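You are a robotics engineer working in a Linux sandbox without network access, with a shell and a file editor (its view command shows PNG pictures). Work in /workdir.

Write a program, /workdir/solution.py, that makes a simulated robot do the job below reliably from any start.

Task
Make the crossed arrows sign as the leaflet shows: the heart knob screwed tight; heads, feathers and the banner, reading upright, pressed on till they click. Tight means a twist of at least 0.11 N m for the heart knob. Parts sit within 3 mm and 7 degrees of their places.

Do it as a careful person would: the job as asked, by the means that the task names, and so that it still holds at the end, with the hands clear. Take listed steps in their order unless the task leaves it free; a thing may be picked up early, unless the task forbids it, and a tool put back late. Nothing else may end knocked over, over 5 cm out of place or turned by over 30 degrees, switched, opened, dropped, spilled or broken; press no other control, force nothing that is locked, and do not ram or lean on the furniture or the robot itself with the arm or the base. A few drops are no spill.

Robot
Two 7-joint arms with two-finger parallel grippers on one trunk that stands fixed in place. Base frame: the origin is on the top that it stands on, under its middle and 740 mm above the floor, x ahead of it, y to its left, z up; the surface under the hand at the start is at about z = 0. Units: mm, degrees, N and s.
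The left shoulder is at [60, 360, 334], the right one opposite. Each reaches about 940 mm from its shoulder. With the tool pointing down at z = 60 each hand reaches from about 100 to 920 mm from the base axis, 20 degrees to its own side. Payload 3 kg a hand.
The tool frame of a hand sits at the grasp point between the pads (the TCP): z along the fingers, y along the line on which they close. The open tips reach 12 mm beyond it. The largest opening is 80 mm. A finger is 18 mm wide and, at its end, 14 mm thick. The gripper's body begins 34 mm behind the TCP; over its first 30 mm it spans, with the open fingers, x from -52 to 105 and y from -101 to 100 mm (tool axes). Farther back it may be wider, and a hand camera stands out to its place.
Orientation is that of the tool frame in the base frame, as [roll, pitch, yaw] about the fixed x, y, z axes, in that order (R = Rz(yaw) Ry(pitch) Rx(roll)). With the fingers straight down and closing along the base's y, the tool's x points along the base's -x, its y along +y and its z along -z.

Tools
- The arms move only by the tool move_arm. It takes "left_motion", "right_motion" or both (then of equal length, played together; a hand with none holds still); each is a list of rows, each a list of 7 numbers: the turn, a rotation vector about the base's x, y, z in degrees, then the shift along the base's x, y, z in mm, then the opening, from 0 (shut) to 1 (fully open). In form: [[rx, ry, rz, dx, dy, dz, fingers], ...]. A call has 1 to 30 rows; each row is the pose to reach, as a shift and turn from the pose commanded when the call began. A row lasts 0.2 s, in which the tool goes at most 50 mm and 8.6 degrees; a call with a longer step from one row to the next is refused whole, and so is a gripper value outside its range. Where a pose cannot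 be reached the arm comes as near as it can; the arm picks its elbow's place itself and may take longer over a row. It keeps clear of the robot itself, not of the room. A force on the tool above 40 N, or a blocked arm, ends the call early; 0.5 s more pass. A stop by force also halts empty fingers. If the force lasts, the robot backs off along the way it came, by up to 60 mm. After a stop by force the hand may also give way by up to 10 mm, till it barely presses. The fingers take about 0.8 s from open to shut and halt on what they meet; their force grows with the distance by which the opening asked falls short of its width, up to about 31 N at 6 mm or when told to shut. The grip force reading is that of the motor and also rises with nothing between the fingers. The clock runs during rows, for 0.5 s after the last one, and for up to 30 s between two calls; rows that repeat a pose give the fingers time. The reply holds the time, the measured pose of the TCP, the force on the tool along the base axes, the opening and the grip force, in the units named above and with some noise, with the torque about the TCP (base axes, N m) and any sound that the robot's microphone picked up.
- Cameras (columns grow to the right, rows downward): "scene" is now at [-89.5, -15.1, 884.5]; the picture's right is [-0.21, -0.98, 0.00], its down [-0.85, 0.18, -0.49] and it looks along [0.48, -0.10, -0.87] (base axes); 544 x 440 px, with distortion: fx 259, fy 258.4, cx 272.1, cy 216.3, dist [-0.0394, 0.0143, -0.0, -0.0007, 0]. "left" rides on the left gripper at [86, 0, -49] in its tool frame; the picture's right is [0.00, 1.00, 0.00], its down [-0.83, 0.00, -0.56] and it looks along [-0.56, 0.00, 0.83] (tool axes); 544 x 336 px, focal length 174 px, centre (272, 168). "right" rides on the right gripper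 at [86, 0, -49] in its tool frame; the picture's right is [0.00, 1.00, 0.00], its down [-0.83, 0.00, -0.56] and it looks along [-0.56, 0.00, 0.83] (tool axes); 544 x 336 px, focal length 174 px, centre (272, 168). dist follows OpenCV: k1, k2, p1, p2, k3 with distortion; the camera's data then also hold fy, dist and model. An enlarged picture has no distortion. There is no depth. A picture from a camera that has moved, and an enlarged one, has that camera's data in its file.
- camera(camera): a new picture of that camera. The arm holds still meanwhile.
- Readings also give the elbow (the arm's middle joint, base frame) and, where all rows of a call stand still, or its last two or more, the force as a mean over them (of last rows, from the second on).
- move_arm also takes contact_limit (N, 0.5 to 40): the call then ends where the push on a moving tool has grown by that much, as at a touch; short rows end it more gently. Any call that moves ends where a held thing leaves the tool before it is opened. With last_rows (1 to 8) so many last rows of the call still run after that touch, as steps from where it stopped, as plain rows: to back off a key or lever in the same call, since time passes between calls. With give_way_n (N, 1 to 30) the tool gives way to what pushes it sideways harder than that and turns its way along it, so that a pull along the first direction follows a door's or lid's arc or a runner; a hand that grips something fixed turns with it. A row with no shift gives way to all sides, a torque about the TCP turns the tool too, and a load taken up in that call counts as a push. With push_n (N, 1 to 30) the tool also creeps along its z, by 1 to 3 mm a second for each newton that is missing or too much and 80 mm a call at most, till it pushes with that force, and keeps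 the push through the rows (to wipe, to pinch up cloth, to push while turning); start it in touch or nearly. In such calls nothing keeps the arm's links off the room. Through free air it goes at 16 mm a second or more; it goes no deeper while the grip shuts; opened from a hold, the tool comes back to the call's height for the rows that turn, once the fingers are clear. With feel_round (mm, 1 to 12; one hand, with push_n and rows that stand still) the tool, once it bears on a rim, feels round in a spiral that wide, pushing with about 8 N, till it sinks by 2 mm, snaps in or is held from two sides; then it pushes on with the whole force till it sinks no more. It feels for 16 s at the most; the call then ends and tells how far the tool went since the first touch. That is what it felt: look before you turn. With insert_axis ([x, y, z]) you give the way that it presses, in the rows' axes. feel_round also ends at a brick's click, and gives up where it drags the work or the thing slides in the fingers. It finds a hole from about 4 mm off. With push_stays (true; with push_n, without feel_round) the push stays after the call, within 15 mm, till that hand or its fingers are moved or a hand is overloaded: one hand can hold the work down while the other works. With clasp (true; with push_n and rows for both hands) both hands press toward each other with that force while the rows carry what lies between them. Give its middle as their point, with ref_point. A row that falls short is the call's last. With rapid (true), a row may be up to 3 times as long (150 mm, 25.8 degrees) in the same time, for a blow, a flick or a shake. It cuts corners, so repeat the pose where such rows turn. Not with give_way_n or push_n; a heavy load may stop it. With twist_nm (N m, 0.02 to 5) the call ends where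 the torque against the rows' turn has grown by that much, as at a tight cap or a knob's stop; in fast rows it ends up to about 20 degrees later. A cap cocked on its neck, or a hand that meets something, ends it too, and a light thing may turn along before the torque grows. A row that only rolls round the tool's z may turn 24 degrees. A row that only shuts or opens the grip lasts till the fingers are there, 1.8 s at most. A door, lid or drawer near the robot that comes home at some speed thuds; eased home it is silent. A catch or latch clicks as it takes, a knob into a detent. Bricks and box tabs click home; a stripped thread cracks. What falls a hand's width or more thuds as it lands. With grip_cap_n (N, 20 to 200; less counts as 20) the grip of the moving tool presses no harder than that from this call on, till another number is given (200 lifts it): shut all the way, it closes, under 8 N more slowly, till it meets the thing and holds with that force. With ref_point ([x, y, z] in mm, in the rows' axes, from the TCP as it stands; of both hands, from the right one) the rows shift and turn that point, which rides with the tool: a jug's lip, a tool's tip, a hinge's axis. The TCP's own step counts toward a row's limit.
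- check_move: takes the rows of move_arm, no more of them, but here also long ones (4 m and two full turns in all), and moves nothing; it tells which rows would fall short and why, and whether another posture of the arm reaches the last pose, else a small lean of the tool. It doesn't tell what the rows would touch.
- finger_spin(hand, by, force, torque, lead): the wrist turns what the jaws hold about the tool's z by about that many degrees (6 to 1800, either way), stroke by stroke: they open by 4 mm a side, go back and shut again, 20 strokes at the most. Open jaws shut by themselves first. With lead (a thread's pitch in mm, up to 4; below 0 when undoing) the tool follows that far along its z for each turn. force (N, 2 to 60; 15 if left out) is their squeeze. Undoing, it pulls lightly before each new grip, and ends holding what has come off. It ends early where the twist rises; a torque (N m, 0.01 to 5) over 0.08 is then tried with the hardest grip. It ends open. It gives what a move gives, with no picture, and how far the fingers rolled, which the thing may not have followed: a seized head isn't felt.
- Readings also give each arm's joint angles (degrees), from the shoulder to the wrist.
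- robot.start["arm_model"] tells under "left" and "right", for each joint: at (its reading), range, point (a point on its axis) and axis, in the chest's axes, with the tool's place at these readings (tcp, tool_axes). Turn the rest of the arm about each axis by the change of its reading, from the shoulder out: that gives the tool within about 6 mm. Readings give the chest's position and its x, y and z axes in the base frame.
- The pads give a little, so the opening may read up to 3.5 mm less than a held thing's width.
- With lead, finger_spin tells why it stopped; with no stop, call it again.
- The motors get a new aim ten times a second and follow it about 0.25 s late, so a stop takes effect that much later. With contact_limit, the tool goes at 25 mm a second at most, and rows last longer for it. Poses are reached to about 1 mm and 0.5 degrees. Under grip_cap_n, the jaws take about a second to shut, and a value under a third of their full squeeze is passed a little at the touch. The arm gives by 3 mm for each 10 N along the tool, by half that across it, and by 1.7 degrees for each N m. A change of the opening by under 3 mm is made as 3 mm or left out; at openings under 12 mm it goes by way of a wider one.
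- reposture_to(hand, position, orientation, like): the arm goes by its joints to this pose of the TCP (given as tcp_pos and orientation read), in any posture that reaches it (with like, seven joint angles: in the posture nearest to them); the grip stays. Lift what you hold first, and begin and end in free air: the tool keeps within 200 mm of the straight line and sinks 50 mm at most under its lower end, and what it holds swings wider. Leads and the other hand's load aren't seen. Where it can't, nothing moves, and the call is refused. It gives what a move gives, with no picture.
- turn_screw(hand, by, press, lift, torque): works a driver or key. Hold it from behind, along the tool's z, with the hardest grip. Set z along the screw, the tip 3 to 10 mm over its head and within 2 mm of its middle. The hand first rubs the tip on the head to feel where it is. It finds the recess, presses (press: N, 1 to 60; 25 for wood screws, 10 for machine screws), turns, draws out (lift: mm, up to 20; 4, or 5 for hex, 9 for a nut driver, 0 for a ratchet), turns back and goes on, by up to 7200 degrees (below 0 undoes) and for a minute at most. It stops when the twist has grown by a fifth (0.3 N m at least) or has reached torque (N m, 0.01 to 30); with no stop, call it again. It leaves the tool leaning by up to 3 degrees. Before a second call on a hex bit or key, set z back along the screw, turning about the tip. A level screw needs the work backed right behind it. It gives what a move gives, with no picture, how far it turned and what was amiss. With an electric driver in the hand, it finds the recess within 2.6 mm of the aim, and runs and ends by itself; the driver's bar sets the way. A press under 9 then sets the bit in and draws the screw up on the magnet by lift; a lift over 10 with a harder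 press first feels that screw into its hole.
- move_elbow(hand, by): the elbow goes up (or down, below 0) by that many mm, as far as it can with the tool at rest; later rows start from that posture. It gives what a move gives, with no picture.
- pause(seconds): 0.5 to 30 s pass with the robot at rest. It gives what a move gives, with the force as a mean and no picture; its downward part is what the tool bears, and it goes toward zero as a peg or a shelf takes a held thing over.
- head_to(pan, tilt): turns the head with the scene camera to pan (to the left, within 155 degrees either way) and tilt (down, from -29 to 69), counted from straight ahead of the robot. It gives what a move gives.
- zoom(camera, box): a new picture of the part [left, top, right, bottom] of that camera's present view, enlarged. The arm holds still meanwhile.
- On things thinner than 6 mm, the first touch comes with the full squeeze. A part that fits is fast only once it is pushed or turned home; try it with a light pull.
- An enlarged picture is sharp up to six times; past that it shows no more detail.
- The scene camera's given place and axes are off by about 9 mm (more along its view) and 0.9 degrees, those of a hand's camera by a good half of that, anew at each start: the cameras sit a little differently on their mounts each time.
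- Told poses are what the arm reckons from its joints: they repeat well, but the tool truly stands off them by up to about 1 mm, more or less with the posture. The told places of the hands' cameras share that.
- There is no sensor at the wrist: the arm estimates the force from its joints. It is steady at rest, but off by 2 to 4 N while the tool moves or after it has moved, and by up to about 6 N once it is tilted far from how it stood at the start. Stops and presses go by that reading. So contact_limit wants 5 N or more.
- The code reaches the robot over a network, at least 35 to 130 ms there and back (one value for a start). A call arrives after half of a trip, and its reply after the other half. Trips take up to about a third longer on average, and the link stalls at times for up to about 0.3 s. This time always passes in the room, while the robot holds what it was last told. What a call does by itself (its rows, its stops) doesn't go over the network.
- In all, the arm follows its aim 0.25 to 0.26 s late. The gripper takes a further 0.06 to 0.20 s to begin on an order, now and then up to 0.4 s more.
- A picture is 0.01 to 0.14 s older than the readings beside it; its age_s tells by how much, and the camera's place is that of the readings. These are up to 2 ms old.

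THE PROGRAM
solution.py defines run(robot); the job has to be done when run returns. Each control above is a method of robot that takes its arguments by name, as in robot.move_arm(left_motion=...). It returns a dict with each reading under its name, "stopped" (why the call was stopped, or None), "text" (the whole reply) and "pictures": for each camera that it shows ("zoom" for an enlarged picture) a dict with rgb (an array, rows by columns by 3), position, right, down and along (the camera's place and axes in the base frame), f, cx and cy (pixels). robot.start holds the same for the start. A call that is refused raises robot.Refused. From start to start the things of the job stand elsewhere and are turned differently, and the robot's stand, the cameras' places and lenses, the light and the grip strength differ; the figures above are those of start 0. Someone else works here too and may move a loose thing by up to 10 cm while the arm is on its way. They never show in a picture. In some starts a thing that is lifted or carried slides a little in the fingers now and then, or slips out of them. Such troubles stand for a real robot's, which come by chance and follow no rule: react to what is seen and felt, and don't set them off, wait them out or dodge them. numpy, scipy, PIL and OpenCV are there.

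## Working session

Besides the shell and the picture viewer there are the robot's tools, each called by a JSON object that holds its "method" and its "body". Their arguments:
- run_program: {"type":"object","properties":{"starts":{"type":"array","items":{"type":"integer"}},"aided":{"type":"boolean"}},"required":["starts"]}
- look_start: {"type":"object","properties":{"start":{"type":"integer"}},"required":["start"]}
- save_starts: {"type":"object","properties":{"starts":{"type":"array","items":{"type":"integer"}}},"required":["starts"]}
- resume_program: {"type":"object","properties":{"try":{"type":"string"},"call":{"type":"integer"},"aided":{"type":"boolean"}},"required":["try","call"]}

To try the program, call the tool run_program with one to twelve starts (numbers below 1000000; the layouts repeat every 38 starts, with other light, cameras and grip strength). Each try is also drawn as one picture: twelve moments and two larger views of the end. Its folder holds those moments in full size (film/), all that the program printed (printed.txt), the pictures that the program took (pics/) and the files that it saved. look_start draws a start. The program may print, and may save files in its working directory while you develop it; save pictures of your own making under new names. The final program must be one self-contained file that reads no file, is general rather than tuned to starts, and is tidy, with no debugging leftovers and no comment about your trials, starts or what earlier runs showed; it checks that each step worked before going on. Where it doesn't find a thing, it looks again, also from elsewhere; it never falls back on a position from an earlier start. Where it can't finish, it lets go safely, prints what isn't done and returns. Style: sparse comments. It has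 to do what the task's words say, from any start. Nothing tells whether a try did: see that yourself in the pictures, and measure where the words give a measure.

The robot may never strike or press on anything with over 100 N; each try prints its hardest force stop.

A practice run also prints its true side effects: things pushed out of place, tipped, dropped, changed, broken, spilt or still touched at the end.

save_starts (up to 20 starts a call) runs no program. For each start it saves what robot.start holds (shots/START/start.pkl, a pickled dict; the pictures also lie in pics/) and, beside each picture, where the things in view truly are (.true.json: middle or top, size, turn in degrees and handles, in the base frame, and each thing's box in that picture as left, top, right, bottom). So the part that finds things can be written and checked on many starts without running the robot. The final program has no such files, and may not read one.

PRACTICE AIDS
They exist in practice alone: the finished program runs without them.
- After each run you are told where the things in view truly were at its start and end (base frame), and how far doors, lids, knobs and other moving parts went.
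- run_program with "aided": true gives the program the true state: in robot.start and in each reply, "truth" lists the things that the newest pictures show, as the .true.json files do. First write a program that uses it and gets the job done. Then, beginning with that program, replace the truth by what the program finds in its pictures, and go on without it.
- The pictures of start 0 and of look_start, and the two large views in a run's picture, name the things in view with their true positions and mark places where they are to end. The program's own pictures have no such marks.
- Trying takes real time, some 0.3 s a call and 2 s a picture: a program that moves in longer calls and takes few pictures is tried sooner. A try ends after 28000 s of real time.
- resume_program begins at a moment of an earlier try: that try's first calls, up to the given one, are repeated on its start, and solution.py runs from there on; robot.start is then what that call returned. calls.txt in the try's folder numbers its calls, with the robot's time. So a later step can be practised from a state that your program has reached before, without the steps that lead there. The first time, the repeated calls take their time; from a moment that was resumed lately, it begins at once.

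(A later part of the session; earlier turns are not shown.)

```bash
cd /workdir; cat dev/src/h_job.py | head -420
```

```text
# ---------------------------------------------------------------- the job

CARRY, HOVER, LOOK = 66.0, 47.0, 90.0
UNDERSIDE = [(x, y, -35) for x in (-20, 20) for y in range(-100, 101, 25)] + [(x, y, -49) for x in (-52, 80, 95, 111) for y in (-14, 14)]


def about(T, axis, angle):
    return frame(*axis[:2], yaw=angle) @ frame(*-axis[:2]) @ T


def fingertips(grip, clearance=5.0):
    """Points on the table under the opened fingers, in the part's frame."""
    level = frame(*grip.pose[:2, 3], 0, heading(grip.pose))
    return apply(level, [(x, side * (grip.width / 2 + clearance + y), 0) for x in (-8, 0, 8) for y in (3, 9, 15) for side in (1, -1)])


def covers(shape, margin, points):
    within = (points[..., :2] > shape.low - margin) & (points[..., :2] < shape.high + margin)
    return within.all(-1) & (norm(points[..., :2], axis=-1) < shape.radius + margin)


def footprint(shape, margin):
    points = lattice(shape.low - margin + 1, shape.high + margin, 6)
    return points[covers(shape, margin, points)]


class Job(Bench):
    def __init__(self, robot):
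        super().__init__(robot)
        self.held = None

    # Planning.

    def seating(self, part, grip_pose, goal):
        """The hand's poses from above a part's seat down to it; for the knob, on into its first quarter turn."""
        T = goal @ grip_pose
        turns = (-30, -60, -90) if part.shape is KNOB else ()
        return [raised(T, CARRY - goal[2, 3]), T, *[about(T, goal[:3, 3], angle) for angle in turns]]

    def seat_costs(self, part, goal):
        return {(arm, i): arm.ease(*self.seating(part, grip.pose, goal)) + self.sign.doubts.get((part, arm, i), 0)
                for arm in self.arms for i, grip in enumerate(part.grips) if grip.mounts}

    def cramped(self, T):
        """Whether a tilted hand hangs low over something."""
        low = apply(T, UNDERSIDE)
        over_sign = norm(low[:, :2] - self.sign.pose[:2, 3], axis=1) < 135
        return ((low[:, 2] < 28) & ~self.room.bare(low) | (low[:, 2] < 45) & over_sign).any()

    def grasps(self, part, pose, extra):
        """The ways to take a part from this pose, the easiest first; extra gives what each costs afterwards."""
        options = []
        for (arm, i), cost in extra.items():
            grip = part.grips[i]
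            T = pose @ grip.pose
            if pose is part.pose:
                cost += part.doubts.get((arm, i), 0) + 6 * (1 - self.room.bare(apply(pose, fingertips(grip))).mean())
                cost += min(1.0, max(apart(arm.pose, raised(T, LOOK))) / 100)
            if cost < np.inf and not self.cramped(T):
                cost += arm.ease(T, raised(T, 40), raised(T, LOOK)) + 2 * (not arm.calibrated)
                options.append((cost + abs(grip.tilt) / 15 + abs(grip.pose[0, 3]) / 40, arm, i))
        return sorted((option for option in options if option[0] < np.inf), key=lambda option: option[0])

    def any_grasps(self, part, pose):
        return self.grasps(part, pose, {(arm, i): 0.0 for arm in self.arms for i in range(len(part.grips))})

    def spots(self, part, arm, grip, start, seats=None):
        """Bare places near start to lay a part down; with seats, only those from which it can be mounted with ease."""
        points = np.vstack([footprint(part.shape, 22), fingertips(grip, 12)])
        places = lattice((120, -760), (480, 340), 40).reshape(-1, 3)
        poses = [(norm(place[:2] - start[:2, 3]) + abs(turn), frame(*place, heading(start) + turn))
                 for place in places if self.room.bare(place) for turn in (0, 45, -45, 90, -90)]
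        for _, pose in sorted(poses, key=lambda option: option[0]):
            T = pose @ grip.pose
            if self.room.bare(apply(pose, points)).all() and not self.cramped(T) and arm.ease(raised(T, CARRY), T) < 4:
                if seats is None or any(cost - seats[other, i] < 5 for cost, other, i in self.grasps(part, pose, seats)):
                    yield pose

    def plan(self, part, seats):
        """Which arm and grip take the part, in which posture, and where it is laid down first if it can't go straight on."""
        def posture(arm, grip, last):
            T = part.pose @ grip.pose
            arm.chain.load(part.shape, inv(grip.pose))
            run = arm.course([T, raised(T, CARRY)], last)[1]
            arm.chain.load()
            return None if run is None else run[1]

        for _, arm, i in self.grasps(part, part.pose, seats)[:6]:
            like = posture(arm, part.grips[i], self.seating(part, part.grips[i].pose, part.goal()))
            if like is not None:
                return arm, i, like, None
        for _, arm, i in self.any_grasps(part, part.pose)[:3]:
            grip = part.grips[i]
            for spot in itertools.islice(self.spots(part, arm, grip, part.pose, seats), 4):
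                like = posture(arm, grip, [raised(spot @ grip.pose, CARRY), spot @ grip.pose])
                if like is not None:
                    return arm, i, like, spot
        return None

    def presses(self, thing, *shifts):
        """The ways to set the shut fingertips on a thing and go along with these shifts, the easiest first."""
        options = []
        tilts = (0,) if thing.shape in (SIGN, KNOB) or thing.placed else (0, -15, 30)
        handles = thing.handles[:1] if thing.placed else thing.handles
        for arm, (i, handle), yaw, tilt in itertools.product(self.arms, enumerate(handles), range(0, 360, 30), tilts):
            edge = 9 * np.sign(tilt) * np.cos(np.radians(tilt)) - 12 * np.sin(np.radians(tilt))
            local = frame(*handle, yaw) @ tool(-edge, 0, tip_depth(tilt), 0, tilt)
            T = thing.pose @ local
            way = [T, *[shift @ T for shift in shifts]]
            if not any(map(self.cramped, way)):
                cost = arm.ease(*way[::-1], raised(T, 40), raised(T, LOOK)) + 2 * (not arm.calibrated) + abs(tilt) / 8
                options.append((cost + thing.doubts.get((arm, i, yaw, tilt), 0) + norm(handle[:2]) / 30, (arm, i, yaw, tilt), local))
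        return sorted((option for option in options if option[0] < np.inf), key=lambda option: option[0])

    def shifts(self, thing, cost_at):
        """Short shifts over bare table that bring a thing to an easier place, the best first."""
        options = []
        for length in (30, 45, 70, 100):
            for x, y in arc(0, 0, length, n=12):
                swept = np.vstack([apply(frame(x * t, y * t) @ thing.pose, footprint(thing.shape, 6)) for t in (0.33, 0.67, 1)])
                swept = swept[~covers(thing.shape, 12, apply(inv(thing.pose), swept))]
                if (~self.room.bare(swept)).sum() <= 0.03 * len(swept):
                    options.append((cost_at(frame(x, y) @ thing.pose) + length / 25, frame(x, y)))
            if any(cost < length / 25 + 3.5 for cost, _ in options):
                break
        return [shift for cost, shift in sorted(options, key=lambda option: option[0]) if cost < min(cost_at(thing.pose), 99)]

    # Handling.

    def approach(self, arm, T, *onward):
        """Takes the hand to where it looks down on the pose T, in a posture that suits T and the poses after it."""
        run = arm.thread([raised(T, LOOK), raised(T, 40), T, *onward])[1]
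        self.use(arm).travel(raised(T, LOOK), run and run[0])

    def drag(self, thing, cost_at):
        """Slides a thing under the shut fingertips to an easier place. False if there is no way to."""
        for shift in self.shifts(thing, cost_at)[:3]:
            for _, key, local in self.presses(thing, between(np.eye(4), shift, 0.5), shift)[:1]:
                arm, T = key[0], thing.pose @ local
                if not arm.calibrated:
                    self.calibrate(arm)
                    return True
                thing.doubts[key] = thing.doubts.get(key, 0) + 3
                self.approach(arm, T, shift @ T)
                before = thing.pose
                if not self.observe(arm, thing):
                    self.search(thing)
                elif apart(before, thing.pose)[0] < 10:
                    self.slide(arm, thing, thing.pose @ local, shift)
                return True
        return False

    def slide(self, arm, thing, T, shift):
        arm.opening = 0
        if not arm.can_follow(raised(T, 20), T, shift @ T):
            raise Trouble(f'the {thing.name} is out of reach this way')
        arm.go(raised(T, 20))
        if not self.refine(thing, [arm.picture()]):
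            thing.seen_closely = False
            raise Trouble(f'the {thing.name} is no longer there')
        if arm.lower(raised(T, -0.5)) > 3:
            raise Trouble(f'something is in the way over the {thing.name}')
        arm.push(10)
        start = arm.pose
        arm.glide(shift @ start, speed=4, push_n=10)
        print('   slid', thing.name, xyz(shift), xyz(arm.pose) - xyz(start), arm.force)  # DEBUG
        arm.unload()
        self.put(thing, frame(*(arm.pose - start)[:2, 3]) @ thing.pose)
        thing.doubts, thing.seen_closely = {}, False
        arm.glide(raised(arm.pose, LOOK))
        self.observe(arm, thing)

    def take(self, arm, part, i):
        grip = part.grips[i]
        arm.opening = grip.width + 10
        T = part.pose @ grip.pose
        if not arm.can_follow(raised(T, 30), T):
            part.doubts[arm, i] = np.inf
            raise Trouble(f'the {part.name} is out of reach this way')
        arm.go(raised(T, 30))
        if not self.refine(part, [arm.picture(apply(part.pose, part.shape.corners * 1.2))]):
            part.seen_closely = False
            raise Trouble(f'the {part.name} is no longer there')
        T = part.pose @ grip.pose
        arm.go(raised(T, 24), within=0.6)
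        if arm.lower(T, 1.5) > 2:
            part.doubts[arm, i] = part.doubts.get((arm, i), 0) + 4
            raise Trouble(f'something is in the way beside the {part.name}')
        self.clasp(arm, part, grip)
        print('   grip', part.name, arm.side, i, arm.width, xyz(inv(T) @ arm.pose), arm.force)  # DEBUG
        self.room.table[self.room.cells(*apply(part.pose, lattice(part.shape.low, part.shape.high, 2)).T[:2])] = True
        arm.chain.load(part.shape, self.in_hand)
        arm.go(raised(T, CARRY - part.pose[2, 3]), speed=12)

    def clasp(self, arm, part, grip):
        arm.grip(0)
        self.held, self.in_hand = (arm, part, grip), inv(grip.pose)
        self.check_grip()

    def check_grip(self):
        arm, part, grip = self.held
        if abs(arm.width + 1 - grip.width) > 3.5:
            raise Trouble(f'the {part.name} is not held as it should be')

    def weigh_up(self, views):
        """Measures how the held part lies in the hand."""
        arm, part, grip = self.held
        self.check_grip()
        for spread, reach in (((2, 1, 1, 0.7, 2, 1), 3.0), ((8, 2, 4, 3, 10, 3), 8.0)):
            T, score = fit(part.shape, arm.pose @ self.in_hand, views, spread, self.cover(part), reach)
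            print('      held', xyz(grip.pose @ inv(arm.pose) @ T), round(score, 2))  # DEBUG
            mm, degrees = apart(T @ grip.pose, arm.pose)
            if score > 0.55 and mm < 12 and degrees < 12:
                self.in_hand = inv(arm.pose) @ T
                return
        raise Trouble(f'the {part.name} has slid too far in the fingers')

    def let_go(self, clearance=10):
        """Opens the hand where it is and lifts it clear."""
        arm, part, grip = self.held
        part.pose, part.seen_closely, self.held = arm.pose @ self.in_hand, False, None
        arm.chain.load()
        arm.unload()
        arm.grip(max(arm.width, grip.width) + clearance)
        arm.glide(raised(arm.pose, 25), speed=6)
        arm.glide(raised(arm.pose, LOOK - 25))

    def lay(self, spots):
        """Lays the held part on the first of these spots that is still bare."""
        arm, part, grip = self.held
        for spot in spots:
            T = spot @ grip.pose
            arm.carry(raised(T, CARRY), T)
            before = self.room.table.copy()
            view = arm.picture()
            points = apply(spot, footprint(part.shape, 5))
            hidden = view.hidden(points, [(part.shape, raised(arm.pose @ self.in_hand, dz)) for dz in (-4, 0, 4)])
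            bare = self.room.bare(points[~hidden])
            self.room.table |= before
            if (~bare).sum() > 0.15 * len(points):
                self.room.table[self.room.cells(*points[~hidden][~bare].T[:2])] = False
                continue
            arm.go(raised(T, 40))
            arm.lower(raised(T, -0.3), 1.3)
            self.let_go()
            part.pose, part.doubts = frame(*part.pose[:2, 3], 0, heading(part.pose)), {}
            return
        raise Trouble(f'there is no room to lay down the {part.name}')

    # Mounting.

    def line_up(self):
        """Brings the held part exactly over its seat, going by pictures that show both."""
        arm, part, _ = self.held
        for _ in range(4):
            arm.carry(*self.seating(part, inv(self.in_hand), part.goal()))
            self.check_grip()
            if self.refine(self.sign, [arm.picture()], reach=6.0, load=[(part.shape, arm.pose @ self.in_hand)]):
                break
            arm.go(at_height(arm.pose, 210))
            if not self.observe(arm, self.sign):
                self.sign.seen_closely = False
                raise Trouble('the sign is no longer there')
        views = [arm.lens]
        for attempt in range(5):
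            near = part.shape.corners[np.abs(part.shape.corners[:, 0]) < 50]
            wanted = np.vstack([apply(part.goal(), np.c_[box(-50, 50, -25, 25), np.zeros(4)]), apply(arm.pose @ self.in_hand, near)])
            views = [arm.picture()] * bool(attempt) + views[:not attempt]
            views.append(arm.picture(wanted))
            self.weigh_up(views)
            load = [(part.shape, arm.pose @ self.in_hand)]
            there = self.refine(self.sign, views, (2, 2, 0.5, 0.1, 0.1, 1), 3.0, load)
            if not there or part.host.placed and not self.refine(part.host, views, (0.7, 0.7, 0.3, 0.1, 0.1, 0.7), 1.5, load):
                raise Trouble(f'the seat of the {part.name} is not to be seen')
            goal = frame(*part.goal()[:2, 3], HOVER, heading(part.goal()))
            T = goal @ inv(self.in_hand)
            mm, degrees = apart(arm.pose, T)
            print('    off', xyz(inv(goal) @ arm.pose @ self.in_hand))  # DEBUG
            if mm > 0.3 or degrees > 0.4:
                arm.go(T, speed=8, within=0.3)
            if mm < 1.2 and degrees < 1.2:
                return at_height(goal, self.height(part)) @ inv(self.in_hand)
        raise Trouble(f'the {part.name} could not be lined up')

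    def height(self, part):
        return part.seat[2, 3] + (self.height(part.host) if part.host.host else 0)

    def attach(self):
        arm, part, _ = self.held
        for _ in range(3):
            T = self.line_up()
            clicks = arm.clicks
            short = arm.lower(raised(T, -0.5))
            print('    short', round(short, 2), arm.force, xyz(inv(T) @ arm.pose))  # DEBUG
            if short < (2.5 if part.shape is KNOB else 6.5):
                break
            arm.go(raised(T, CARRY - self.height(part)), speed=8)
        else:
            raise Trouble(f'the {part.name} does not go on')
        part.pose, part.placed = arm.pose @ self.in_hand, True
        if part.shape is KNOB:
            return self.screw(part)
        arm.push(8 if part.shape in SHAFTS else 30)
        print('    push', arm.force, xyz(inv(T) @ arm.pose))  # DEBUG
        home = arm.pose[2, 3] - T[2, 3] < 2 if part.shape in SHAFTS else arm.clicks > clicks
        self.let_go()
        part.pose = part.goal()
        self.confirm(arm, part)
        part.done = home

    def confirm(self, arm, part):
        """Checks by eye that the part sits in its place."""
        views = [arm.picture(), arm.picture(apply(part.pose, part.shape.corners * 1.3))]
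        self.refine(self.sign, views)
        there = self.refine(part, views, (1.5, 1.5, 0.3, 0.1, 0.3, 2))
        mm, degrees = apart(part.pose, part.goal())
        if not there or mm > 2.8 or degrees > 4:
            part.placed = part.seen_closely = False
            raise Trouble(f'the {part.name} does not sit right')

    def press(self, part):
        """Presses a part that stands in its place home with the shut fingertips."""
        for _, key, local in self.presses(part)[:1]:
            arm = key[0]
            if not arm.calibrated:
                return self.calibrate(arm)
            part.doubts[key] = part.doubts.get(key, 0) + 2
            self.approach(arm, part.pose @ local)
            if not self.refine(self.sign, [arm.picture()]):
                return self.search(self.sign)
            self.confirm(arm, part)
            T, clicks = at_height(part.pose, self.height(part)) @ local, arm.clicks
            arm.opening = 0
            arm.go(raised(T, 18))
            arm.lower(raised(T, -0.5))
            arm.push(10 if part.shape in SHAFTS else 30, 3)
            proud = arm.pose[2, 3] - T[2, 3]
            print('    press', proud, arm.force)  # DEBUG
            arm.unload()
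            arm.glide(raised(T, LOOK), speed=15)
            self.confirm(arm, part)
            part.done = arm.clicks > clicks or proud < (2 if part.shape in SHAFTS else 0.8)
            if part.done:
                return
        raise Trouble(f'the {part.name} is not pressed home')

    def retake(self, knob):
        """Grips the knob where it stands on the stud, and goes on turning it."""
        seats = self.seat_costs(knob, knob.pose)
        arm, i = min(seats, key=seats.get)
        if not arm.calibrated:
            return self.calibrate(arm)
        self.sign.doubts[knob, arm, i] = self.sign.doubts.get((knob, arm, i), 0) + 2.5
        grip = knob.grips[i]
        self.approach(arm, knob.pose @ grip.pose, *self.seating(knob, grip.pose, knob.pose)[2:])
        if not self.refine(self.sign, [arm.picture()]):
            return self.search(self.sign)
        centred, before = frame(*self.sign.pose[:2, 3], 35), knob.pose
        views = [arm.picture(apply(centred, KNOB.corners * 1.5))]
        knob.pose, score = self.match(knob, centred, views, 0.2)
        if score < 0.75 or norm(knob.pose[:2, 3] - centred[:2, 3]) > 3:
            knob.placed = knob.seen_closely = False
            raise Trouble('the knob is not on the stud')
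        knob.pose = centred @ frame(yaw=heading(knob.pose))
        if apart(before, knob.pose)[1] < 20:
            arm.opening = 70
            arm.go(raised(knob.pose @ grip.pose, 30))
            if arm.lower(knob.pose @ grip.pose, 1.5) > 2:
                raise Trouble('something is in the way beside the knob')
            self.clasp(arm, knob, grip)
            self.screw(knob)

    def screw(self, knob):
        """Turns the held knob home, stroke by stroke, pushing so that the sign stays put."""
        arm = self.held[0]
        for _ in range(40):
            axis = (arm.pose @ self.in_hand)[:3, 3]
            reply = self.turn(arm, axis, self.sweep(arm, arm.pose, axis), 10, twist_nm=0.35)
            print('    turn', xyz(inv(self.sign.pose) @ arm.pose @ self.in_hand), arm.moment, (reply['stopped'] or '')[:40])  # DEBUG
            self.check_grip()
            self.put(self.sign, frame(*axis[:2], 0, heading(self.sign.pose)))
            if reply['stopped'] and self.tighten(arm, axis):
                self.let_go(20)
                views = [arm.picture(), arm.picture(apply(knob.pose, KNOB.corners * 1.3))]
                knob.done = self.refine(knob, views, (2, 2, 2, 0.3, 0.3, 4)) and knob.pose[2, 3] < 35
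                knob.pose = frame(*self.sign.pose[:2, 3], 32, heading(knob.pose))
                self.sign.seen_closely = self.refine(self.sign, views)
                return
            self.regrip(arm, knob, axis)
        raise Trouble('the knob does not get tight')

    def tighten(self, arm, axis):
        """Turns a little further, toward upright, and feels whether the twist stays."""
        self.turn(arm, axis, np.clip(heading(inv(self.sign.pose) @ arm.pose @ self.in_hand), 4, 10), 18)
        twists = [arm.moment[2]] + [arm.rest() and arm.moment[2] for _ in range(3)]
        print('    twist', np.round(twists, 2), xyz(inv(self.sign.pose) @ arm.pose @ self.in_hand))  # DEBUG
        return np.mean(twists) > 0.22

    def sweep(self, arm, T, axis):
        return next((angle for angle in (180, 90) if arm.ease(*[about(T, axis, -a) for a in range(0, angle + 1, 30)]) < np.inf), 0)

    def turn(self, arm, axis, angle, force, **options):
        turns = np.linspace(0, -angle, max(6, int(angle / 6)) + 1)[1:]
        level = untwist(frame(yaw=heading(arm.pose)) @ np.diag([1, -1, -1, 1]) @ inv(arm.pose))[3:]
        rows = [[*(Rotation.from_euler('z', a, degrees=True) * Rotation.from_rotvec(level * min(1, -a / 30), degrees=True)).as_rotvec(degrees=True), 0, 0, 0, 0]
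                for a in turns * 0.9995]
        return arm.call('move_arm', **{arm.side + '_motion': rows}, push_n=force, ref_point=[*(axis - arm.pose[:3, 3])[:2], 0.0], **options)

    def regrip(self, arm, knob, axis):
        arm.unload()
        knob.pose = frame(*axis[:2], (arm.pose @ self.in_hand)[2, 3], heading(arm.pose @ self.in_hand))
        self.held, now = None, heading(arm.pose)
        arm.chain.load()
        arm.grip(78)
        options = []
        for grip in (grip for grip in knob.grips if grip.mounts):
            T = knob.pose @ grip.pose
            back = (heading(T) - now + 45) % 360 - 45
```

```bash
cd /workdir; sed -n 420,520p dev/src/h_job.py; cat dev/x8.py; cat dev/mk.sh; cat dev/dbg.py
```

```text
            back = (heading(T) - now + 45) % 360 - 45
            way = [between(arm.pose, about(T, T[:3, 3], -back), t) for t in np.linspace(0, 1, int(abs(back) / 30) + 2)]
            way = [about(W, W[:3, 3], back * t) for W, t in zip(way, np.linspace(0, 1, len(way)))]
            cost = arm.thread(way + [about(T, axis, -a) for a in (30, 60, 90)], arm.joints)[0]
            options.append((cost - self.sweep(arm, T, axis) / 45 + abs(back - 180) / 200, grip, way))
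        cost, grip, way = min(options, key=lambda option: option[0])
        if cost == np.inf:
            raise Trouble('the knob cannot be turned from here')
        arm.go(*way[1:])
        seen, score = fit(KNOB, knob.pose, [arm.picture(apply(knob.pose, KNOB.corners * 1.4))], (2, 2, 1.5, 0.1, 0.1, 5), reach=4)
        print('      knob', xyz(inv(knob.pose) @ seen), round(score, 2))  # DEBUG
        if score < 0.6:
            raise Trouble('the knob is not where it was left')
        if norm((seen - knob.pose)[:2, 3]) > 2.5 or apart(seen, knob.pose)[1] > 4:
            arm.go(frame(*seen[:2, 3], knob.pose[2, 3], heading(seen)) @ grip.pose, speed=8)
        self.clasp(arm, knob, grip)

    # The whole.

    def advance(self, part):
        """Does the next thing that the part needs."""
        if not self.sign.seen_closely:
            return self.search(self.sign) if any(arm.calibrated for arm in self.arms) else self.calibrate(self.vantages(self.sign.pose[:2, 3], 190)[0][0])
        if part.pose is None:
            return self.search(part)
        if part.placed:
            return self.retake(part) if part.shape is KNOB else self.press(part)
        seats = self.seat_costs(part, part.goal())
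        if min(seats.values()) > 7 and self.drag(self.sign, lambda pose: min(self.seat_costs(part, pose @ inv(self.sign.pose) @ part.goal()).values())):
            return
        way = self.plan(part, seats)
        if way is None:
            if not part.seen_closely:
                return self.search(part)
            if min(seats.values()) < np.inf and self.drag(part, lambda pose: min([cost for cost, *_ in self.any_grasps(part, pose)] + [np.inf])):
                return
            raise Trouble(f'the {part.name} or its seat is out of reach')
        arm, i, like, spot = way
        if not arm.calibrated:
            return self.calibrate(arm)
        T = raised(part.pose @ part.grips[i].pose, LOOK)
        if not part.seen_closely or max(apart(arm.pose, T)) > 30 or np.abs(arm.joints - like).max() > 70:
            part.doubts[arm, i] = part.doubts.get((arm, i), 0) + 4
            self.use(arm).travel(T, like)
            part.doubts[arm, i] -= 4
            if not self.observe(arm, part):
                self.search(part)
            return
        self.take(arm, part, i)
        if spot is None:
            self.sign.doubts[part, arm, i] = self.sign.doubts.get((part, arm, i), 0) + 2.5
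            self.attach()
        else:
            self.lay(itertools.chain([spot], itertools.islice(self.spots(part, arm, part.grips[i], spot, seats), 3)))

    def recover(self):
        """Frees the hands after a step went wrong: what is held is laid down on bare table."""
        if self.held:
            arm, part, grip = self.held
            if arm.width > grip.width - 8 and arm.pose[2, 3] > grip.pose[2, 3] + 5 and not part.placed:
                try:
                    arm.go(raised(arm.pose, CARRY - (arm.pose @ self.in_hand)[2, 3]), speed=8)
                    self.lay(itertools.islice(self.spots(part, arm, grip, arm.pose @ self.in_hand), 5))
                except Trouble:
                    arm.lower(at_height(arm.pose, grip.pose[2, 3]))
        if self.held:
            self.let_go()
        for arm in self.arms:
            if arm.pose[2, 3] < LOOK:
                arm.unload()
                arm.glide(at_height(arm.pose, LOOK + 14), speed=10)

    def complete(self, part):
        """Works on a part till it is on; gives up after several setbacks."""
        setbacks = 0
        for _ in range(60):
            try:
                self.advance(part)
            except (Trouble, self.robot.Refused) as trouble:
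                print(f'Setback: {trouble}.')
                _tb.print_exc(limit=-2, file=_sys.stdout)  # DEBUG
                setbacks += 1
                self.recover()
            if part.done or setbacks > 11:
                break
        return part.done
import sys as _sys, io as _io
def run(robot):
    robot=Spy(robot); b=Job(robot); out=_sys.stdout; buf=_io.StringIO(); _sys.stdout=buf
    try:
        b.survey([b.sign,*b.parts])
        for p in b.parts:
            print('==',p.name,'call',robot.n)
            if not b.complete(p): break
    except Exception: _tb.print_exc(limit=-3,file=buf)
    _sys.stdout=out; open('trace.txt','w').write(buf.getvalue()); print([p.name for p in b.parts if not p.done])
    dump()
#!/bin/bash
# mk.sh tail.py : solution.py = src + debug hooks + tail
cd /workdir; cat dev/src/[a-z]_*.py dev/dbg.py "$1" > solution.py; python3 -m py_compile solution.py


# ---- debugging hooks (development only)
import pickle as _pk, time as _tm, traceback as _tb
LOG = []
class Spy:
    def __init__(s, robot):
        s._r = robot; s.start = robot.start; s.Refused = robot.Refused; s.truth = {t['name']: t for t in robot.start.get('truth', [])}; s.n = 0
        LOG.append(('start', {}, robot.start))
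    def __getattr__(s, name):
        def f(**kw):
            s.n += 1
            try: r = getattr(s._r, name)(**kw)
            except s.Refused as e:
                LOG.append((name, kw, str(e))); print('   REFUSED', s.n, name, np.round(kw.get('position', 0)), np.round(kw.get('like', 0)), str(e)[:150]); raise
            LOG.append((name, kw, r))
            for t in r.get('truth', []): s.truth[t['name']] = t
            if r.get('stopped') and not any(k in kw for k in ('twist_nm', 'contact_limit')): print('   STOP', s.n, name, r['stopped'][:150])
            for k in r:
                if any(w in k for w in ('sound', 'hear', 'mic')): print('   SOUND', s.n, k, r[k])
            for line in r.get('text', '').splitlines():
                if any(w in line.lower() for w in ('click', 'thud', 'crack', 'sound', 'heard')): print('   TEXT', s.n, line[:160])
            return r
        return f
def dump():
    out = []
    for n, kw, r in LOG:
        if isinstance(r, dict) and r.get('pictures'):
            r = dict(r, pictures={k: dict(p, rgb=cv2.imencode('.png', np.asarray(p['rgb']))[1]) for k, p in r['pictures'].items()})
        out.append((n, kw, r))
    _pk.dump(out, open('log.pkl', 'wb'))
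np.set_printoptions(precision=1, suppress=True, linewidth=200)
def xyz(T): return np.r_[T[:3,3],Rotation.from_matrix(T[:3,:3]).as_euler('xyz',degrees=True)]
FITS = []; _SHAPES = [SIGN, *SHAFTS, HEAD, FEATHER, BANNER, KNOB]
_vi = View.__init__
def _init(s, *a, **k): _vi(s, *a, **k); s.call = len(LOG) - 1
View.__init__ = _init
_fit = fit
def fit(shape, T, views, spread, others=(), reach=5.0):
    out = _fit(shape, T, views, spread, others, reach)
    FITS.append((len(LOG) - 1, _SHAPES.index(shape), T, [(v.call, v.pose, v.hand, v.table) for v in views], spread, [(_SHAPES.index(s), P) for s, P in others], reach, *out))
    return out
_dump = dump
def dump(): _dump(); _pk.dump(FITS, open('fits.pkl', 'wb'))
```

```bash
cd /workdir; cat dev/src/g_look.py
```

```text
# ---------------------------------------------------------------- the kit, and where it is

class Thing:
    """A part of the kit. It belongs at seat, in its host's frame.

    Grips are given as (place along it, turn); spare ones and tilted ones only serve to lay it elsewhere.
    Handles are places on its top where fingertips can press.
    """

    def __init__(self, name, shape, colour, handles, host=None, seat=None, grips=(), spare=()):
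        self.name, self.shape, self.colour, self.host, self.seat = name, shape, colour, host, seat
        self.handles = np.c_[handles, shape.height_at(np.array(handles))]
        self.pose, self.placed, self.done = None, False, False
        self.doubts, self.decoys, self.seen_closely = {}, [], False
        self.grips = []
        pad = lattice((-9, -50), (9, 50), 0.2)
        for (x, yaw), half_turn, tilt in itertools.product([*grips, *spare], (0, 180), (0, 15, 30, -15, -30)):
            level = frame(x, yaw=yaw + half_turn)
            across = pad[shape.height_at(apply(level, pad)) > 0][:, 1]
            height = 26 if shape is KNOB else 2 + tip_depth(tilt)
            pose = level @ tool(0, (across.min() + across.max()) / 2, height, 0, tilt)
            self.grips.append(Grip(pose, np.ptp(across) + 0.6, tilt, (x, yaw) in grips and not tilt))

    def goal(self):
        return self.host.pose @ self.seat


def tip_depth(tilt):
    """How far the fingertips reach below the TCP."""
    return 12 * np.cos(np.radians(tilt)) + 9 * np.sin(np.radians(abs(tilt)))


def kit():
    """The sign, and its parts in the leaflet's order."""
    sign = Thing('sign', SIGN, PINK, arc(0, 0, 85, n=4))
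    arrows = [('white', WHITE, SHAFTS[0], 45), ('brown', BROWN, SHAFTS[1], 135)]
    shafts = [Thing(f'{name} shaft', shape, colour, [(-25, 0), (25, 0), (50, 0)], sign, frame(z=18, yaw=yaw),
                    [(-20, 0), (20, 0), (-55, 0), (55, 0)], [(-85, 0), (85, 0)]) for name, colour, shape, yaw in arrows]
    knob = Thing('heart knob', KNOB, RED, [(0, 0)], sign, frame(z=38, yaw=32), [(0, 45), (0, 135)], [(0, 0), (0, 90)])
    ends = [Thing(f'{name} {kind}', shape, colour, [(middle, 0), (middle + 18, 0), (-16, 10), (-16, -10)], shaft, frame(x, 0, 14), [(place, 0)], [(0, 90)])
            for kind, shape, x, place, middle in (('head', HEAD, 95.5, -20, -11), ('feather', FEATHER, -85, 8, 8))
            for (name, colour, _, _), shaft in zip(arrows, shafts)]
    banner = Thing('banner', BANNER, BLACK, [(0, 0), (-25, 0), (25, 0)], sign, frame(0, -92, 18), [(0, 0), (-22, 0), (22, 0)])
    return sign, [*shafts, knob, *ends, banner]


class Bench:
    """Keeps track of the room and the kit by the cameras."""
    LOW, HIGH = np.array([0, -950]), np.array([700, 500])

    def __init__(self, robot):
        self.robot, self.room = robot, Room()
        self.sign, self.parts = kit()
        self.arms = [Arm(robot, 'right', self.room, tool(270, -835, 330, 114)), Arm(robot, 'left', self.room, tool(380, 450, 400))]
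        self.arms[0].other, self.arms[1].other = self.arms[::-1]

    def assembly(self):
        return [self.sign] + [part for part in self.parts if part.placed]

    def cover(self, thing):
        return [(other.shape, other.pose) for other in self.assembly() if other is not thing and other.pose is not None]

    def put(self, thing, pose):
        """Notes a thing's pose; what is mounted on it goes along."""
        for part in self.parts:
            if part.placed and part.host is thing:
                self.put(part, pose @ inv(thing.pose) @ part.pose)
        thing.pose = pose

    def match(self, thing, guess, views, loose):
        """The best fit near a rough guess, over the turns that its outline leaves open."""
        spread = (10, 10, 4 * loose, loose, loose, 10)
        if thing is self.sign:
            mounted = [(part.shape, part.colour, inv(thing.pose) @ part.pose) for part in self.assembly()[1:]]
            T, score = sign_turn(fit(SIGN, guess, views, (10, 10, 4 * loose, loose / 4, loose / 4, 0), reach=8)[0], views, mounted), -1
            for x, y in ((0, 0), (0, 0), (2.5, 0), (-2.5, 0), (0, 2.5), (0, -2.5)):
                if score < 0.85:
                    guess = frame(*T[:3, 3], heading(T)) @ frame(x, y)
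                    found = fit(SIGN, guess, views, (*spread[:5], 2), [(shape, guess @ seat) for shape, _, seat in mounted], 4)
                    T, score = max((T, score), found, key=lambda found: found[1])
            return T, score
        turns = range(0, 360, 30) if thing.shape is KNOB else (0,)
        T, score = max((fit(thing.shape, guess @ frame(yaw=turn), views, spread, self.cover(thing), 7) for turn in turns), key=lambda found: found[1])
        if thing.shape is BANNER:
            view = max(views, key=lambda view: view.shows(view.project(apply(T, BANNER.corners))).sum())
            T = T @ frame(yaw=180 * (lettering(T, view) < 0))
        if thing.shape in SHAFTS:
            T, score = fit(thing.shape, shaft_ends(T, views, thing.colour), views, spread, self.cover(thing), 4)
        return T, score

    def recognise(self, thing, views, low=LOW, high=HIGH, arm=None):
        """Looks for a thing in these pictures, and closer with the arm's camera. True if it is found."""
        best, found = {SIGN: 1.15, KNOB: 1.62}.get(thing.shape, 1.33), None
        loose = 0.0 if arm and arm.calibrated else 1.0
        taken = [other.pose[:2, 3] for other in self.assembly() if other is not thing and other.shape is thing.shape]
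        for guess, patch in sightings(thing.shape, thing.colour, views, low, high):
            if patch + 1 < best or any(norm(guess[:2, 3] - at) < 25 for at in taken + thing.decoys * (arm is None)):
                continue
            close = [arm.picture(apply(guess, thing.shape.corners * (1.25, 1.25, 1)))] if arm else views
            T, score = self.match(thing, guess, close, loose)
            if arm: print('   saw', thing.name, xyz(T), round(patch, 2), round(score, 2))  # DEBUG
            if patch + score > best and score > 0.55:
                best, found = patch + score, T
                if best > 1.6:
                    break
        if found is not None:
            if thing.pose is None or apart(thing.pose, found)[0] > 35:
                thing.doubts = {}
            self.put(thing, frame(*found[:2, 3], 0, heading(found)))
            thing.seen_closely = not loose
        return found is not None

    def observe(self, arm, thing, radius=130):
        """Finds a thing anew near its last place, from where the arm is."""
        around = thing.pose[:2, 3]
        reach = radius + thing.shape.radius
        return self.recognise(thing, [arm.picture()], around - reach, around + reach, arm)

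    def refine(self, thing, views, spread=(3, 3, 0.3, 0.1, 0.1, 2), reach=4.0, load=()):
        """Fits a thing where it is thought to be. True if it is there."""
        T, score = fit(thing.shape, thing.pose, views, spread, [*self.cover(thing), *load], reach)
        print('      fit', thing.name, xyz(inv(thing.pose) @ T), round(score, 2))  # DEBUG
        there = score > (0.48 if thing is self.sign else 0.55)
        if there:
            self.put(thing, T if thing.placed else frame(*T[:2, 3], thing.pose[2, 3], heading(T)))
        return there

    def survey(self, things):
        """Looks over the whole table with the scene camera and the parked right hand. Returns what is not found."""
        for arm in sorted(self.arms, key=lambda arm: np.allclose(arm.joints, arm.parked, atol=1)):
            arm.park()
        self.robot.head_to(pan=-15, tilt=62)
        whole = View(self.robot.camera(camera='scene')['pictures']['scene'])
        views = [View(enlarged(self.robot, 'scene', whole, np.c_[box(x, x + 395, y, y + 340), np.zeros(4)]), whole.table)
                 for x in (0, 395) for y in (-930, -590, -250, 90)]
        if not self.room.table.any():
            self.room.survey([whole, *views])
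        missing = [thing for thing in things if not self.recognise(thing, views)]
        if missing:
            view = self.arms[0].picture()
            missing = [thing for thing in missing if not self.recognise(thing, [view], arm=self.arms[0])]
        return missing

    def use(self, arm):
        arm.other.park()
        return arm

    def vantages(self, point, height, arms=None):
        """Poses from which a hand camera sees this point well, the easiest first."""
        options = []
        for arm, yaw, back in itertools.product(arms or self.arms, range(0, 360, 30), (0.3, 0.7)):
            T = frame(*point, yaw=yaw) @ tool(50 - back * height, 0, height)
            options.append((arm.ease(T) + 2 * back + 2 * (not arm.calibrated) + max(apart(arm.pose, T)) / 400, arm, T))
        return [option[1:] for option in sorted(options, key=lambda option: option[0]) if option[0] < np.inf]

    def inspect(self, thing, tries=3):
        """Goes to look at a thing's last place from a few sides. True if it is found there."""
        used = []
        for arm, T in self.vantages(thing.pose[:2, 3], 190):
            if len(used) < tries and all(apart(T, other)[1] > 80 for other in used):
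                used.append(T)
                try:
                    self.use(arm).travel(T)
                except Trouble:
                    continue
                if self.observe(arm, thing, 200):
                    return True
        return False

    def search(self, thing):
        """Looks near the last place, then over the whole table, then from above patch by patch."""
        if thing.pose is not None:
            if self.inspect(thing):
                return
            thing.decoys.append(thing.pose[:2, 3])
        if not self.survey([thing]):
            return
        for x, y in itertools.product((200, 480), (-260, -520, -780, 0, 260)):
            over_table = self.room.bare(lattice((x - 150, y - 150), (x + 150, y + 150), 10)).mean() > 0.1
            for arm, T in self.vantages((x, y), 290)[:int(over_table)]:
                self.use(arm).travel(T)
                if self.recognise(thing, [arm.picture()], arm=arm):
                    return
        raise Trouble(f'the {thing.name} is nowhere to be seen')

    def calibrate(self, arm):
        """Finds how the hand camera really sits, from three sides of the sign."""
        seen = []
        options = [frame(yaw=yaw) @ tool(-back, side, z) for yaw in range(0, 360, 30) for back, side, z in ((35, 40, 170), (70, -40, 210), (150, 0, 210))]
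        for _ in range(9):
            poses = [frame(*self.sign.pose[:2, 3]) @ T for T in options]
            costs = [arm.ease(T) + norm(option[:2, 3]) / 100 + sum(4 * max(0, 1 - apart(T, view.hand[0])[1] / 110) for view, _ in seen)
                     for T, option in zip(poses, options)]
            if min(costs) == np.inf:
                break
            options.pop(int(np.argmin(costs)))
            self.use(arm).travel(poses[np.argmin(costs)])
            if not self.observe(arm, self.sign):
                seen = []
                self.search(self.sign)
                continue
            view = arm.picture(apply(self.sign.pose, SIGN.corners))
            T, score = self.match(self.sign, self.sign.pose, [view], 1.0)
            T, score = fit(SIGN, T, [view], (5, 5, 5, 1, 1, 1), self.cover(self.sign), 1.5)
            seen = seen[-2:] + [(view, T)] * int(score > 0.7)
            if len(seen) == 3 and self.solve_mount(arm, seen):
                return
        raise Trouble(f'the {arm.side} camera could not be calibrated')

    def solve_mount(self, arm, seen):
        rim, guess = np.c_[arc(0, 0, 110, n=8), np.full(8, 18)], self.sign.pose

        def misses(p):
            sign = apply(guess @ frame(p[6], p[7], 0, p[8]), rim)
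            off = [apply(view.told @ twist(p[:6]) @ inv(view.pose) @ T, rim) - sign for view, T in seen]
            return np.r_[np.ravel(off), p[:6] / (6, 6, 6, 0.7, 0.7, 0.7)]

        p = optimize.least_squares(misses, np.zeros(9)).x
        error = np.abs(misses(p)[:-6]).max()
        print('   mount', arm.side, p[:6].round(2), round(error, 2))  # DEBUG
        if error < 0.8:
            arm.mount, arm.calibrated = twist(p[:6]), True
            self.put(self.sign, guess @ frame(p[6], p[7], 0, p[8]))
            self.sign.seen_closely = True
            arm.picture()
        return arm.calibrated
```

```bash
cd /workdir; cat dev/src/f_drive.py
```

```text
def between(A, B, share):
    T = A @ twist(untwist(inv(A) @ B) * share)
    T[:3, 3] = A[:3, 3] + share * (B[:3, 3] - A[:3, 3])
    return T


class Arm:
    """Moves one arm and takes its pictures. Every move is counted from the measured pose."""
    FLOOR = 62

    def __init__(self, robot, side, room, home):
        self.robot, self.side, self.home, self.other = robot, side, home, None
        self.chain = Chain(side, robot.start, room)
        self.base = self.chain.shoulder[:2]
        self.mount, self.calibrated, self.opening, self.clicks = np.eye(4), False, 80.0, 0
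        self.dice = np.random.default_rng(0)
        self.read(robot.start)
        self.parked, self.table, self.lens = self.joints, None, None

    def read(self, reply):
        self.pose = frame(*reply[self.side + '_tcp_pos'], *reply[self.side + '_orientation'][::-1])
        self.joints = np.array(reply[self.side + '_joint angles'], float)
        self.force = np.array(reply[self.side + '_wrist_force'], float)
        self.moment = np.array(reply[self.side + '_moment'], float)
        self.width = reply[self.side + '_width']

    def call(self, name, **arguments):
        reply = getattr(self.robot, name)(**arguments)
        self.read(reply)
        self.other.read(reply)
        self.clicks += 'click' in reply['text']
        return reply

    def rest(self, seconds=0.5):
        return self.call('pause', seconds=seconds)

    def obstacle(self):
        """The other arm, which stays parked while this one works."""
        return np.vstack([self.other.chain.balls(self.other.parked)[0], self.other.chain.foot])

    def postures(self, T):
        joints = self.chain.solve(T)
        if not len(joints):
            return joints, np.zeros(0)
        cost = self.chain.strain(joints, self.obstacle())
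        return joints[cost < np.inf], cost[cost < np.inf]

    def thread(self, poses, start=None):
        """The easiest run of postures through the poses, and its cost; infinite if there is none."""
        layers, before, total = [], start, np.zeros(1)
        for T in poses:
            joints, strain = self.postures(T)
            step = np.zeros((len(joints), 1)) if before is None else np.abs(joints[:, None] - np.atleast_2d(before)).max(2)
            sums = np.where(step < 42, total + (step / 40) ** 2, np.inf)
            if not np.isfinite(sums).any():
                return np.inf, None
            layers.append((joints, sums.argmin(1)))
            before, total = joints, sums.min(1) + strain
        run, index = [], total.argmin()
        for joints, parents in layers[::-1]:
            run.insert(0, joints[index])
            index = parents[index]
        return total.min() / len(poses), run

    def ease(self, *poses):
        return self.thread(poses)[0]

    def course(self, first, last, start=None):
        """The easiest postures along the first poses, a level arc round the arm's base, and the last poses."""
        A, B = first[-1], last[0]
        ends = np.array([A[:2, 3], B[:2, 3]]) - self.base
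        radii, bearings = norm(ends, axis=1), np.degrees(np.arctan2(ends[:, 1], ends[:, 0]))
        turn, best = heading(B @ inv(A)), (np.inf, None)
        for middle, spin in itertools.product((radii.mean(), 320, 420), (turn, turn - np.copysign(360, turn))):
            length = np.abs(radii - middle).sum() + np.radians(np.ptp(bearings)) * middle
            shares = np.linspace(0, 1, int(max(length / 35, abs(spin) / 15)) + 2)[1:-1]
            way = [frame(yaw=spin * t) @ A for t in shares]
            for T, t in zip(way, shares):
                radius, bearing = np.interp(t, (0, 0.35, 0.65, 1), (radii[0], middle, middle, radii[1])), np.interp(t, (0, 1), bearings)
                T[:3, 3] = apply(frame(*self.base, yaw=bearing), (radius, 0, max(A[2, 3], B[2, 3])))
            cost, run = self.thread([*first, *way, *last], start)
            best = min(best, (cost + len(way) / 25, run), key=lambda option: option[0])
            if best[0] < 2:
                break
        return best

    def rows(self, start, poses):
        turns = Rotation.from_matrix([T[:3, :3] @ start[:3, :3].T for T in poses]).as_rotvec(degrees=True)
        shifts = [T[:3, 3] - start[:3, 3] for T in poses]
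        return {self.side + '_motion': np.c_[turns, shifts, np.full(len(poses), self.opening / 80)].tolist()}

    def steps(self, way, speed, spin):
        """Cuts a way into calls, each a list of poses that starts and ends gently."""
        sizes = [max(mm / speed, degrees / spin, 1e-6) for mm, degrees in map(apart, way, way[1:])]
        marks = np.r_[0, np.cumsum(sizes)]
        cuts = np.linspace(0, marks[-1], int(marks[-1] // 20) + 2)
        for a, b in zip(cuts, cuts[1:]):
            pace = np.r_[0.5, np.ones(int(b - a)), 0.5] if b - a > 1 else np.ones(1)
            index = np.interp(a + (b - a) * np.cumsum(pace) / pace.sum(), marks, np.arange(len(way))).clip(0, len(way) - 1 - 1e-9)
            yield [between(way[int(i)], way[int(i) + 1], i % 1) for i in index]

    def glide(self, *way, speed=30.0, spin=7.0, **options):
        """Follows straight lines through the poses; returns the last reply, early if it was stopped."""
        start = self.pose
        for poses in self.steps([start, *way], speed, spin):
            reply = self.call('move_arm', **self.rows(start, poses), **options)
            if reply['stopped']:
                break
            start = poses[-1]
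        return reply

    def go(self, *way, speed=30.0, within=1.5):
        """A move through free air that has to arrive."""
        stopped = self.glide(*way, speed=speed)['stopped']
        for _ in range(4):
            mm, degrees = apart(self.pose, way[-1])
            if stopped or mm > 15 or max(mm, 1.5 * degrees) < within:
                break
            stopped = self.glide(way[-1], speed=speed)['stopped']
        mm, degrees = apart(self.pose, way[-1])
        if stopped or max(mm, degrees) > max(within, 1.5):
            raise Trouble(f'the {self.side} hand did not arrive ({stopped or "out of reach"})')

    def lower(self, goal, speed=1.0):
        """Creeps to the pose; returns how far above it the hand met something."""
        if self.glide(goal, speed=speed, contact_limit=8)['stopped']:
            self.glide(goal, speed=speed, contact_limit=8)
        return self.pose[2, 3] - goal[2, 3]

    def push(self, force, seconds=2.0):
        return self.call('move_arm', **self.rows(self.pose, [self.pose] * int(5 * seconds)), push_n=force)

    def unload(self):
        """Eases off a push, so that the hand stays where it is when it lets go."""
        for _ in range(3):
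            if self.force[2] < 4:
                break
            self.glide(raised(self.pose, 0.3 * self.force[2]), speed=2)

    def can_follow(self, *way):
        way = [self.pose, *way]
        try:
            return 'would fall short' not in self.robot.check_move(**self.long_rows(way))['text']
        except self.robot.Refused:
            return False

    def long_rows(self, way):
        rows = self.rows(way[0], way[1:])
        turns = np.array(rows[self.side + '_motion'])
        for before, row in zip(turns, turns[1:]):
            other_way = row[:3] - 360 * unit(row[:3])
            if norm(other_way - before[:3]) < norm(row[:3] - before[:3]):
                row[:3] = other_way
        return {self.side + '_motion': turns.tolist()}

    def grip(self, opening):
        self.opening = float(np.clip(opening, 0, 80))
        self.call('move_arm', **self.rows(self.pose, [self.pose] * 2))

    def route(self, goal, margin):
        """Postures to pass through so that straight joint moves stay clear; None if none are found."""
        start, other = self.joints, self.obstacle()
        own, room = self.chain.clearances(np.array([start, goal]), other, self.FLOOR)

        def clear(a, b):
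            t = np.linspace(0, 1, int(np.abs(b - a).max() / 4) + 3)[:, None]
            near_own, near_room = self.chain.clearances(a + t * (b - a), other, self.FLOOR)
            return near_own.min() > min(margin, own.min() - 2) and near_room.min() > min(15, room.min() - 2)

        if clear(start, goal):
            return [goal]
        for scatter, count in itertools.product((15, 30, 50), (1, 2)):
            middles = start + np.outer((np.arange(count) + 1) / (count + 1), goal - start)
            vias = (middles + self.dice.normal(0, scatter, (60, 1, 7))).clip(self.chain.low + 5, self.chain.high - 5)
            for via in sorted(vias, key=lambda via: norm(via - middles)):
                if all(map(clear, [start, *via], [*via, goal])):
                    return [*via, goal]
        return None

    def swing(self, goal):
        """A straight joint move, in pieces along which the tool strays little."""
        path = self.chain.frames(self.joints + np.linspace(0, 1, 11)[:, None] * (goal - self.joints))[:, 7]
        ends = path[[0, -1], :3, 3]
        stray = norm(path[:, :3, 3] - np.linspace(*ends, 11), axis=1).max()
        if stray > 150 or path[:, 2, 3].min() < ends[:, 2].min() - 35:
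            self.swing((self.joints + goal) / 2)
            return self.swing(goal)
        angles = Rotation.from_matrix(path[-1, :3, :3]).as_euler('xyz', degrees=True)
        reply = self.call('reposture_to', hand=self.side, position=ends[1].tolist(), orientation=angles.tolist(), like=goal.tolist())
        if reply['stopped']:
            raise Trouble(f'the {self.side} arm was stopped ({reply["stopped"]})')

    def travel(self, goal, like=None):
        """Takes the hand to a pose in free air by its joints, in an easy posture."""
        if self.pose[2, 3] < 95:
            self.glide(at_height(self.pose, 100))
        joints, cost = self.postures(goal)
        if len(joints):
            cost = cost + norm(joints - self.joints, axis=1) / 200 if like is None else norm(joints - like, axis=1) / 20 + cost / 4
        for margin in (20, 35, 50, 20, 35):
            if not np.isfinite(cost).any():
                break
            choice = joints[cost.argmin()]
            cost[norm(joints - choice, axis=1) < (1 if margin == 20 else 30)] = np.inf
            try:
                for posture in self.route(choice, margin) or ():
                    self.swing(posture)
            except self.robot.Refused:
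                continue
            if max(apart(self.pose, goal)) < 5:
                return
        raise Trouble(f'the {self.side} arm found no way')

    def carry(self, *last):
        """Takes the load, low and level, to the first of these poses, in a posture that suits the others."""
        mm, degrees = apart(self.pose, last[0])
        if mm < 40 and degrees < 20 and self.can_follow(*last):
            return self.go(last[0])
        run = self.course([self.pose], last, self.joints)[1]
        if run is None:
            raise Trouble(f'the {self.side} arm found no level way')
        run, other = run[1:len(run) - len(last) + 1], self.obstacle()

        def level(goal):
            joints = self.joints + np.linspace(0, 1, 15)[:, None] * (goal - self.joints)
            path, (own, room) = self.chain.frames(joints)[:, 7], self.chain.clearances(joints, other)
            sag = path[:, 2, 3] - path[[0, -1], 2, 3].min()
            return -3 < sag.min() and sag.max() < 20 and np.ptp(path[:, 2, 2]) < 0.002 and min(own.min(), room.min()) > 8

        while run:
            count = next((n for n in range(min(len(run), 8), 1, -1) if level(run[n - 1])), 1)
            self.swing(run[count - 1])
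            run = run[count:]

    def park(self):
        if max(apart(self.pose, self.home)) > 10:
            self.travel(self.home)
        self.parked = self.joints

    def picture(self, points=None):
        """The hand camera's whole picture, or the enlarged part of it that holds these points."""
        hand = (self.pose, self.width)
        if points is None:
            self.lens = View(self.robot.camera(camera=self.side)['pictures'][self.side], self.table, self.mount, hand)
            self.lens_offset, self.table = inv(self.pose) @ self.lens.told, self.lens.table
            if self.calibrated:
                self.chain.room.update(self.lens)
            return self.lens
        self.lens.told = self.pose @ self.lens_offset
        self.lens.place(self.mount)
        return View(enlarged(self.robot, self.side, self.lens, points), self.table, self.mount, hand)


def enlarged(robot, camera, whole, points):
    pixels = whole.project(np.asarray(points, float)).clip(0, whole.size)
    low, high = pixels.min(0), pixels.max(0)
    half = whole.size / 2 * np.clip(((high - low + 8) / whole.size).max(), 1 / 6, 1)
    middle = ((low + high) / 2).clip(half, whole.size - half)
    corners = np.r_[np.floor(middle - half), np.ceil(middle + half)].clip(0, np.tile(whole.size, 2))
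    return robot.zoom(camera=camera, box=[int(c) for c in corners])['pictures']['zoom']
```

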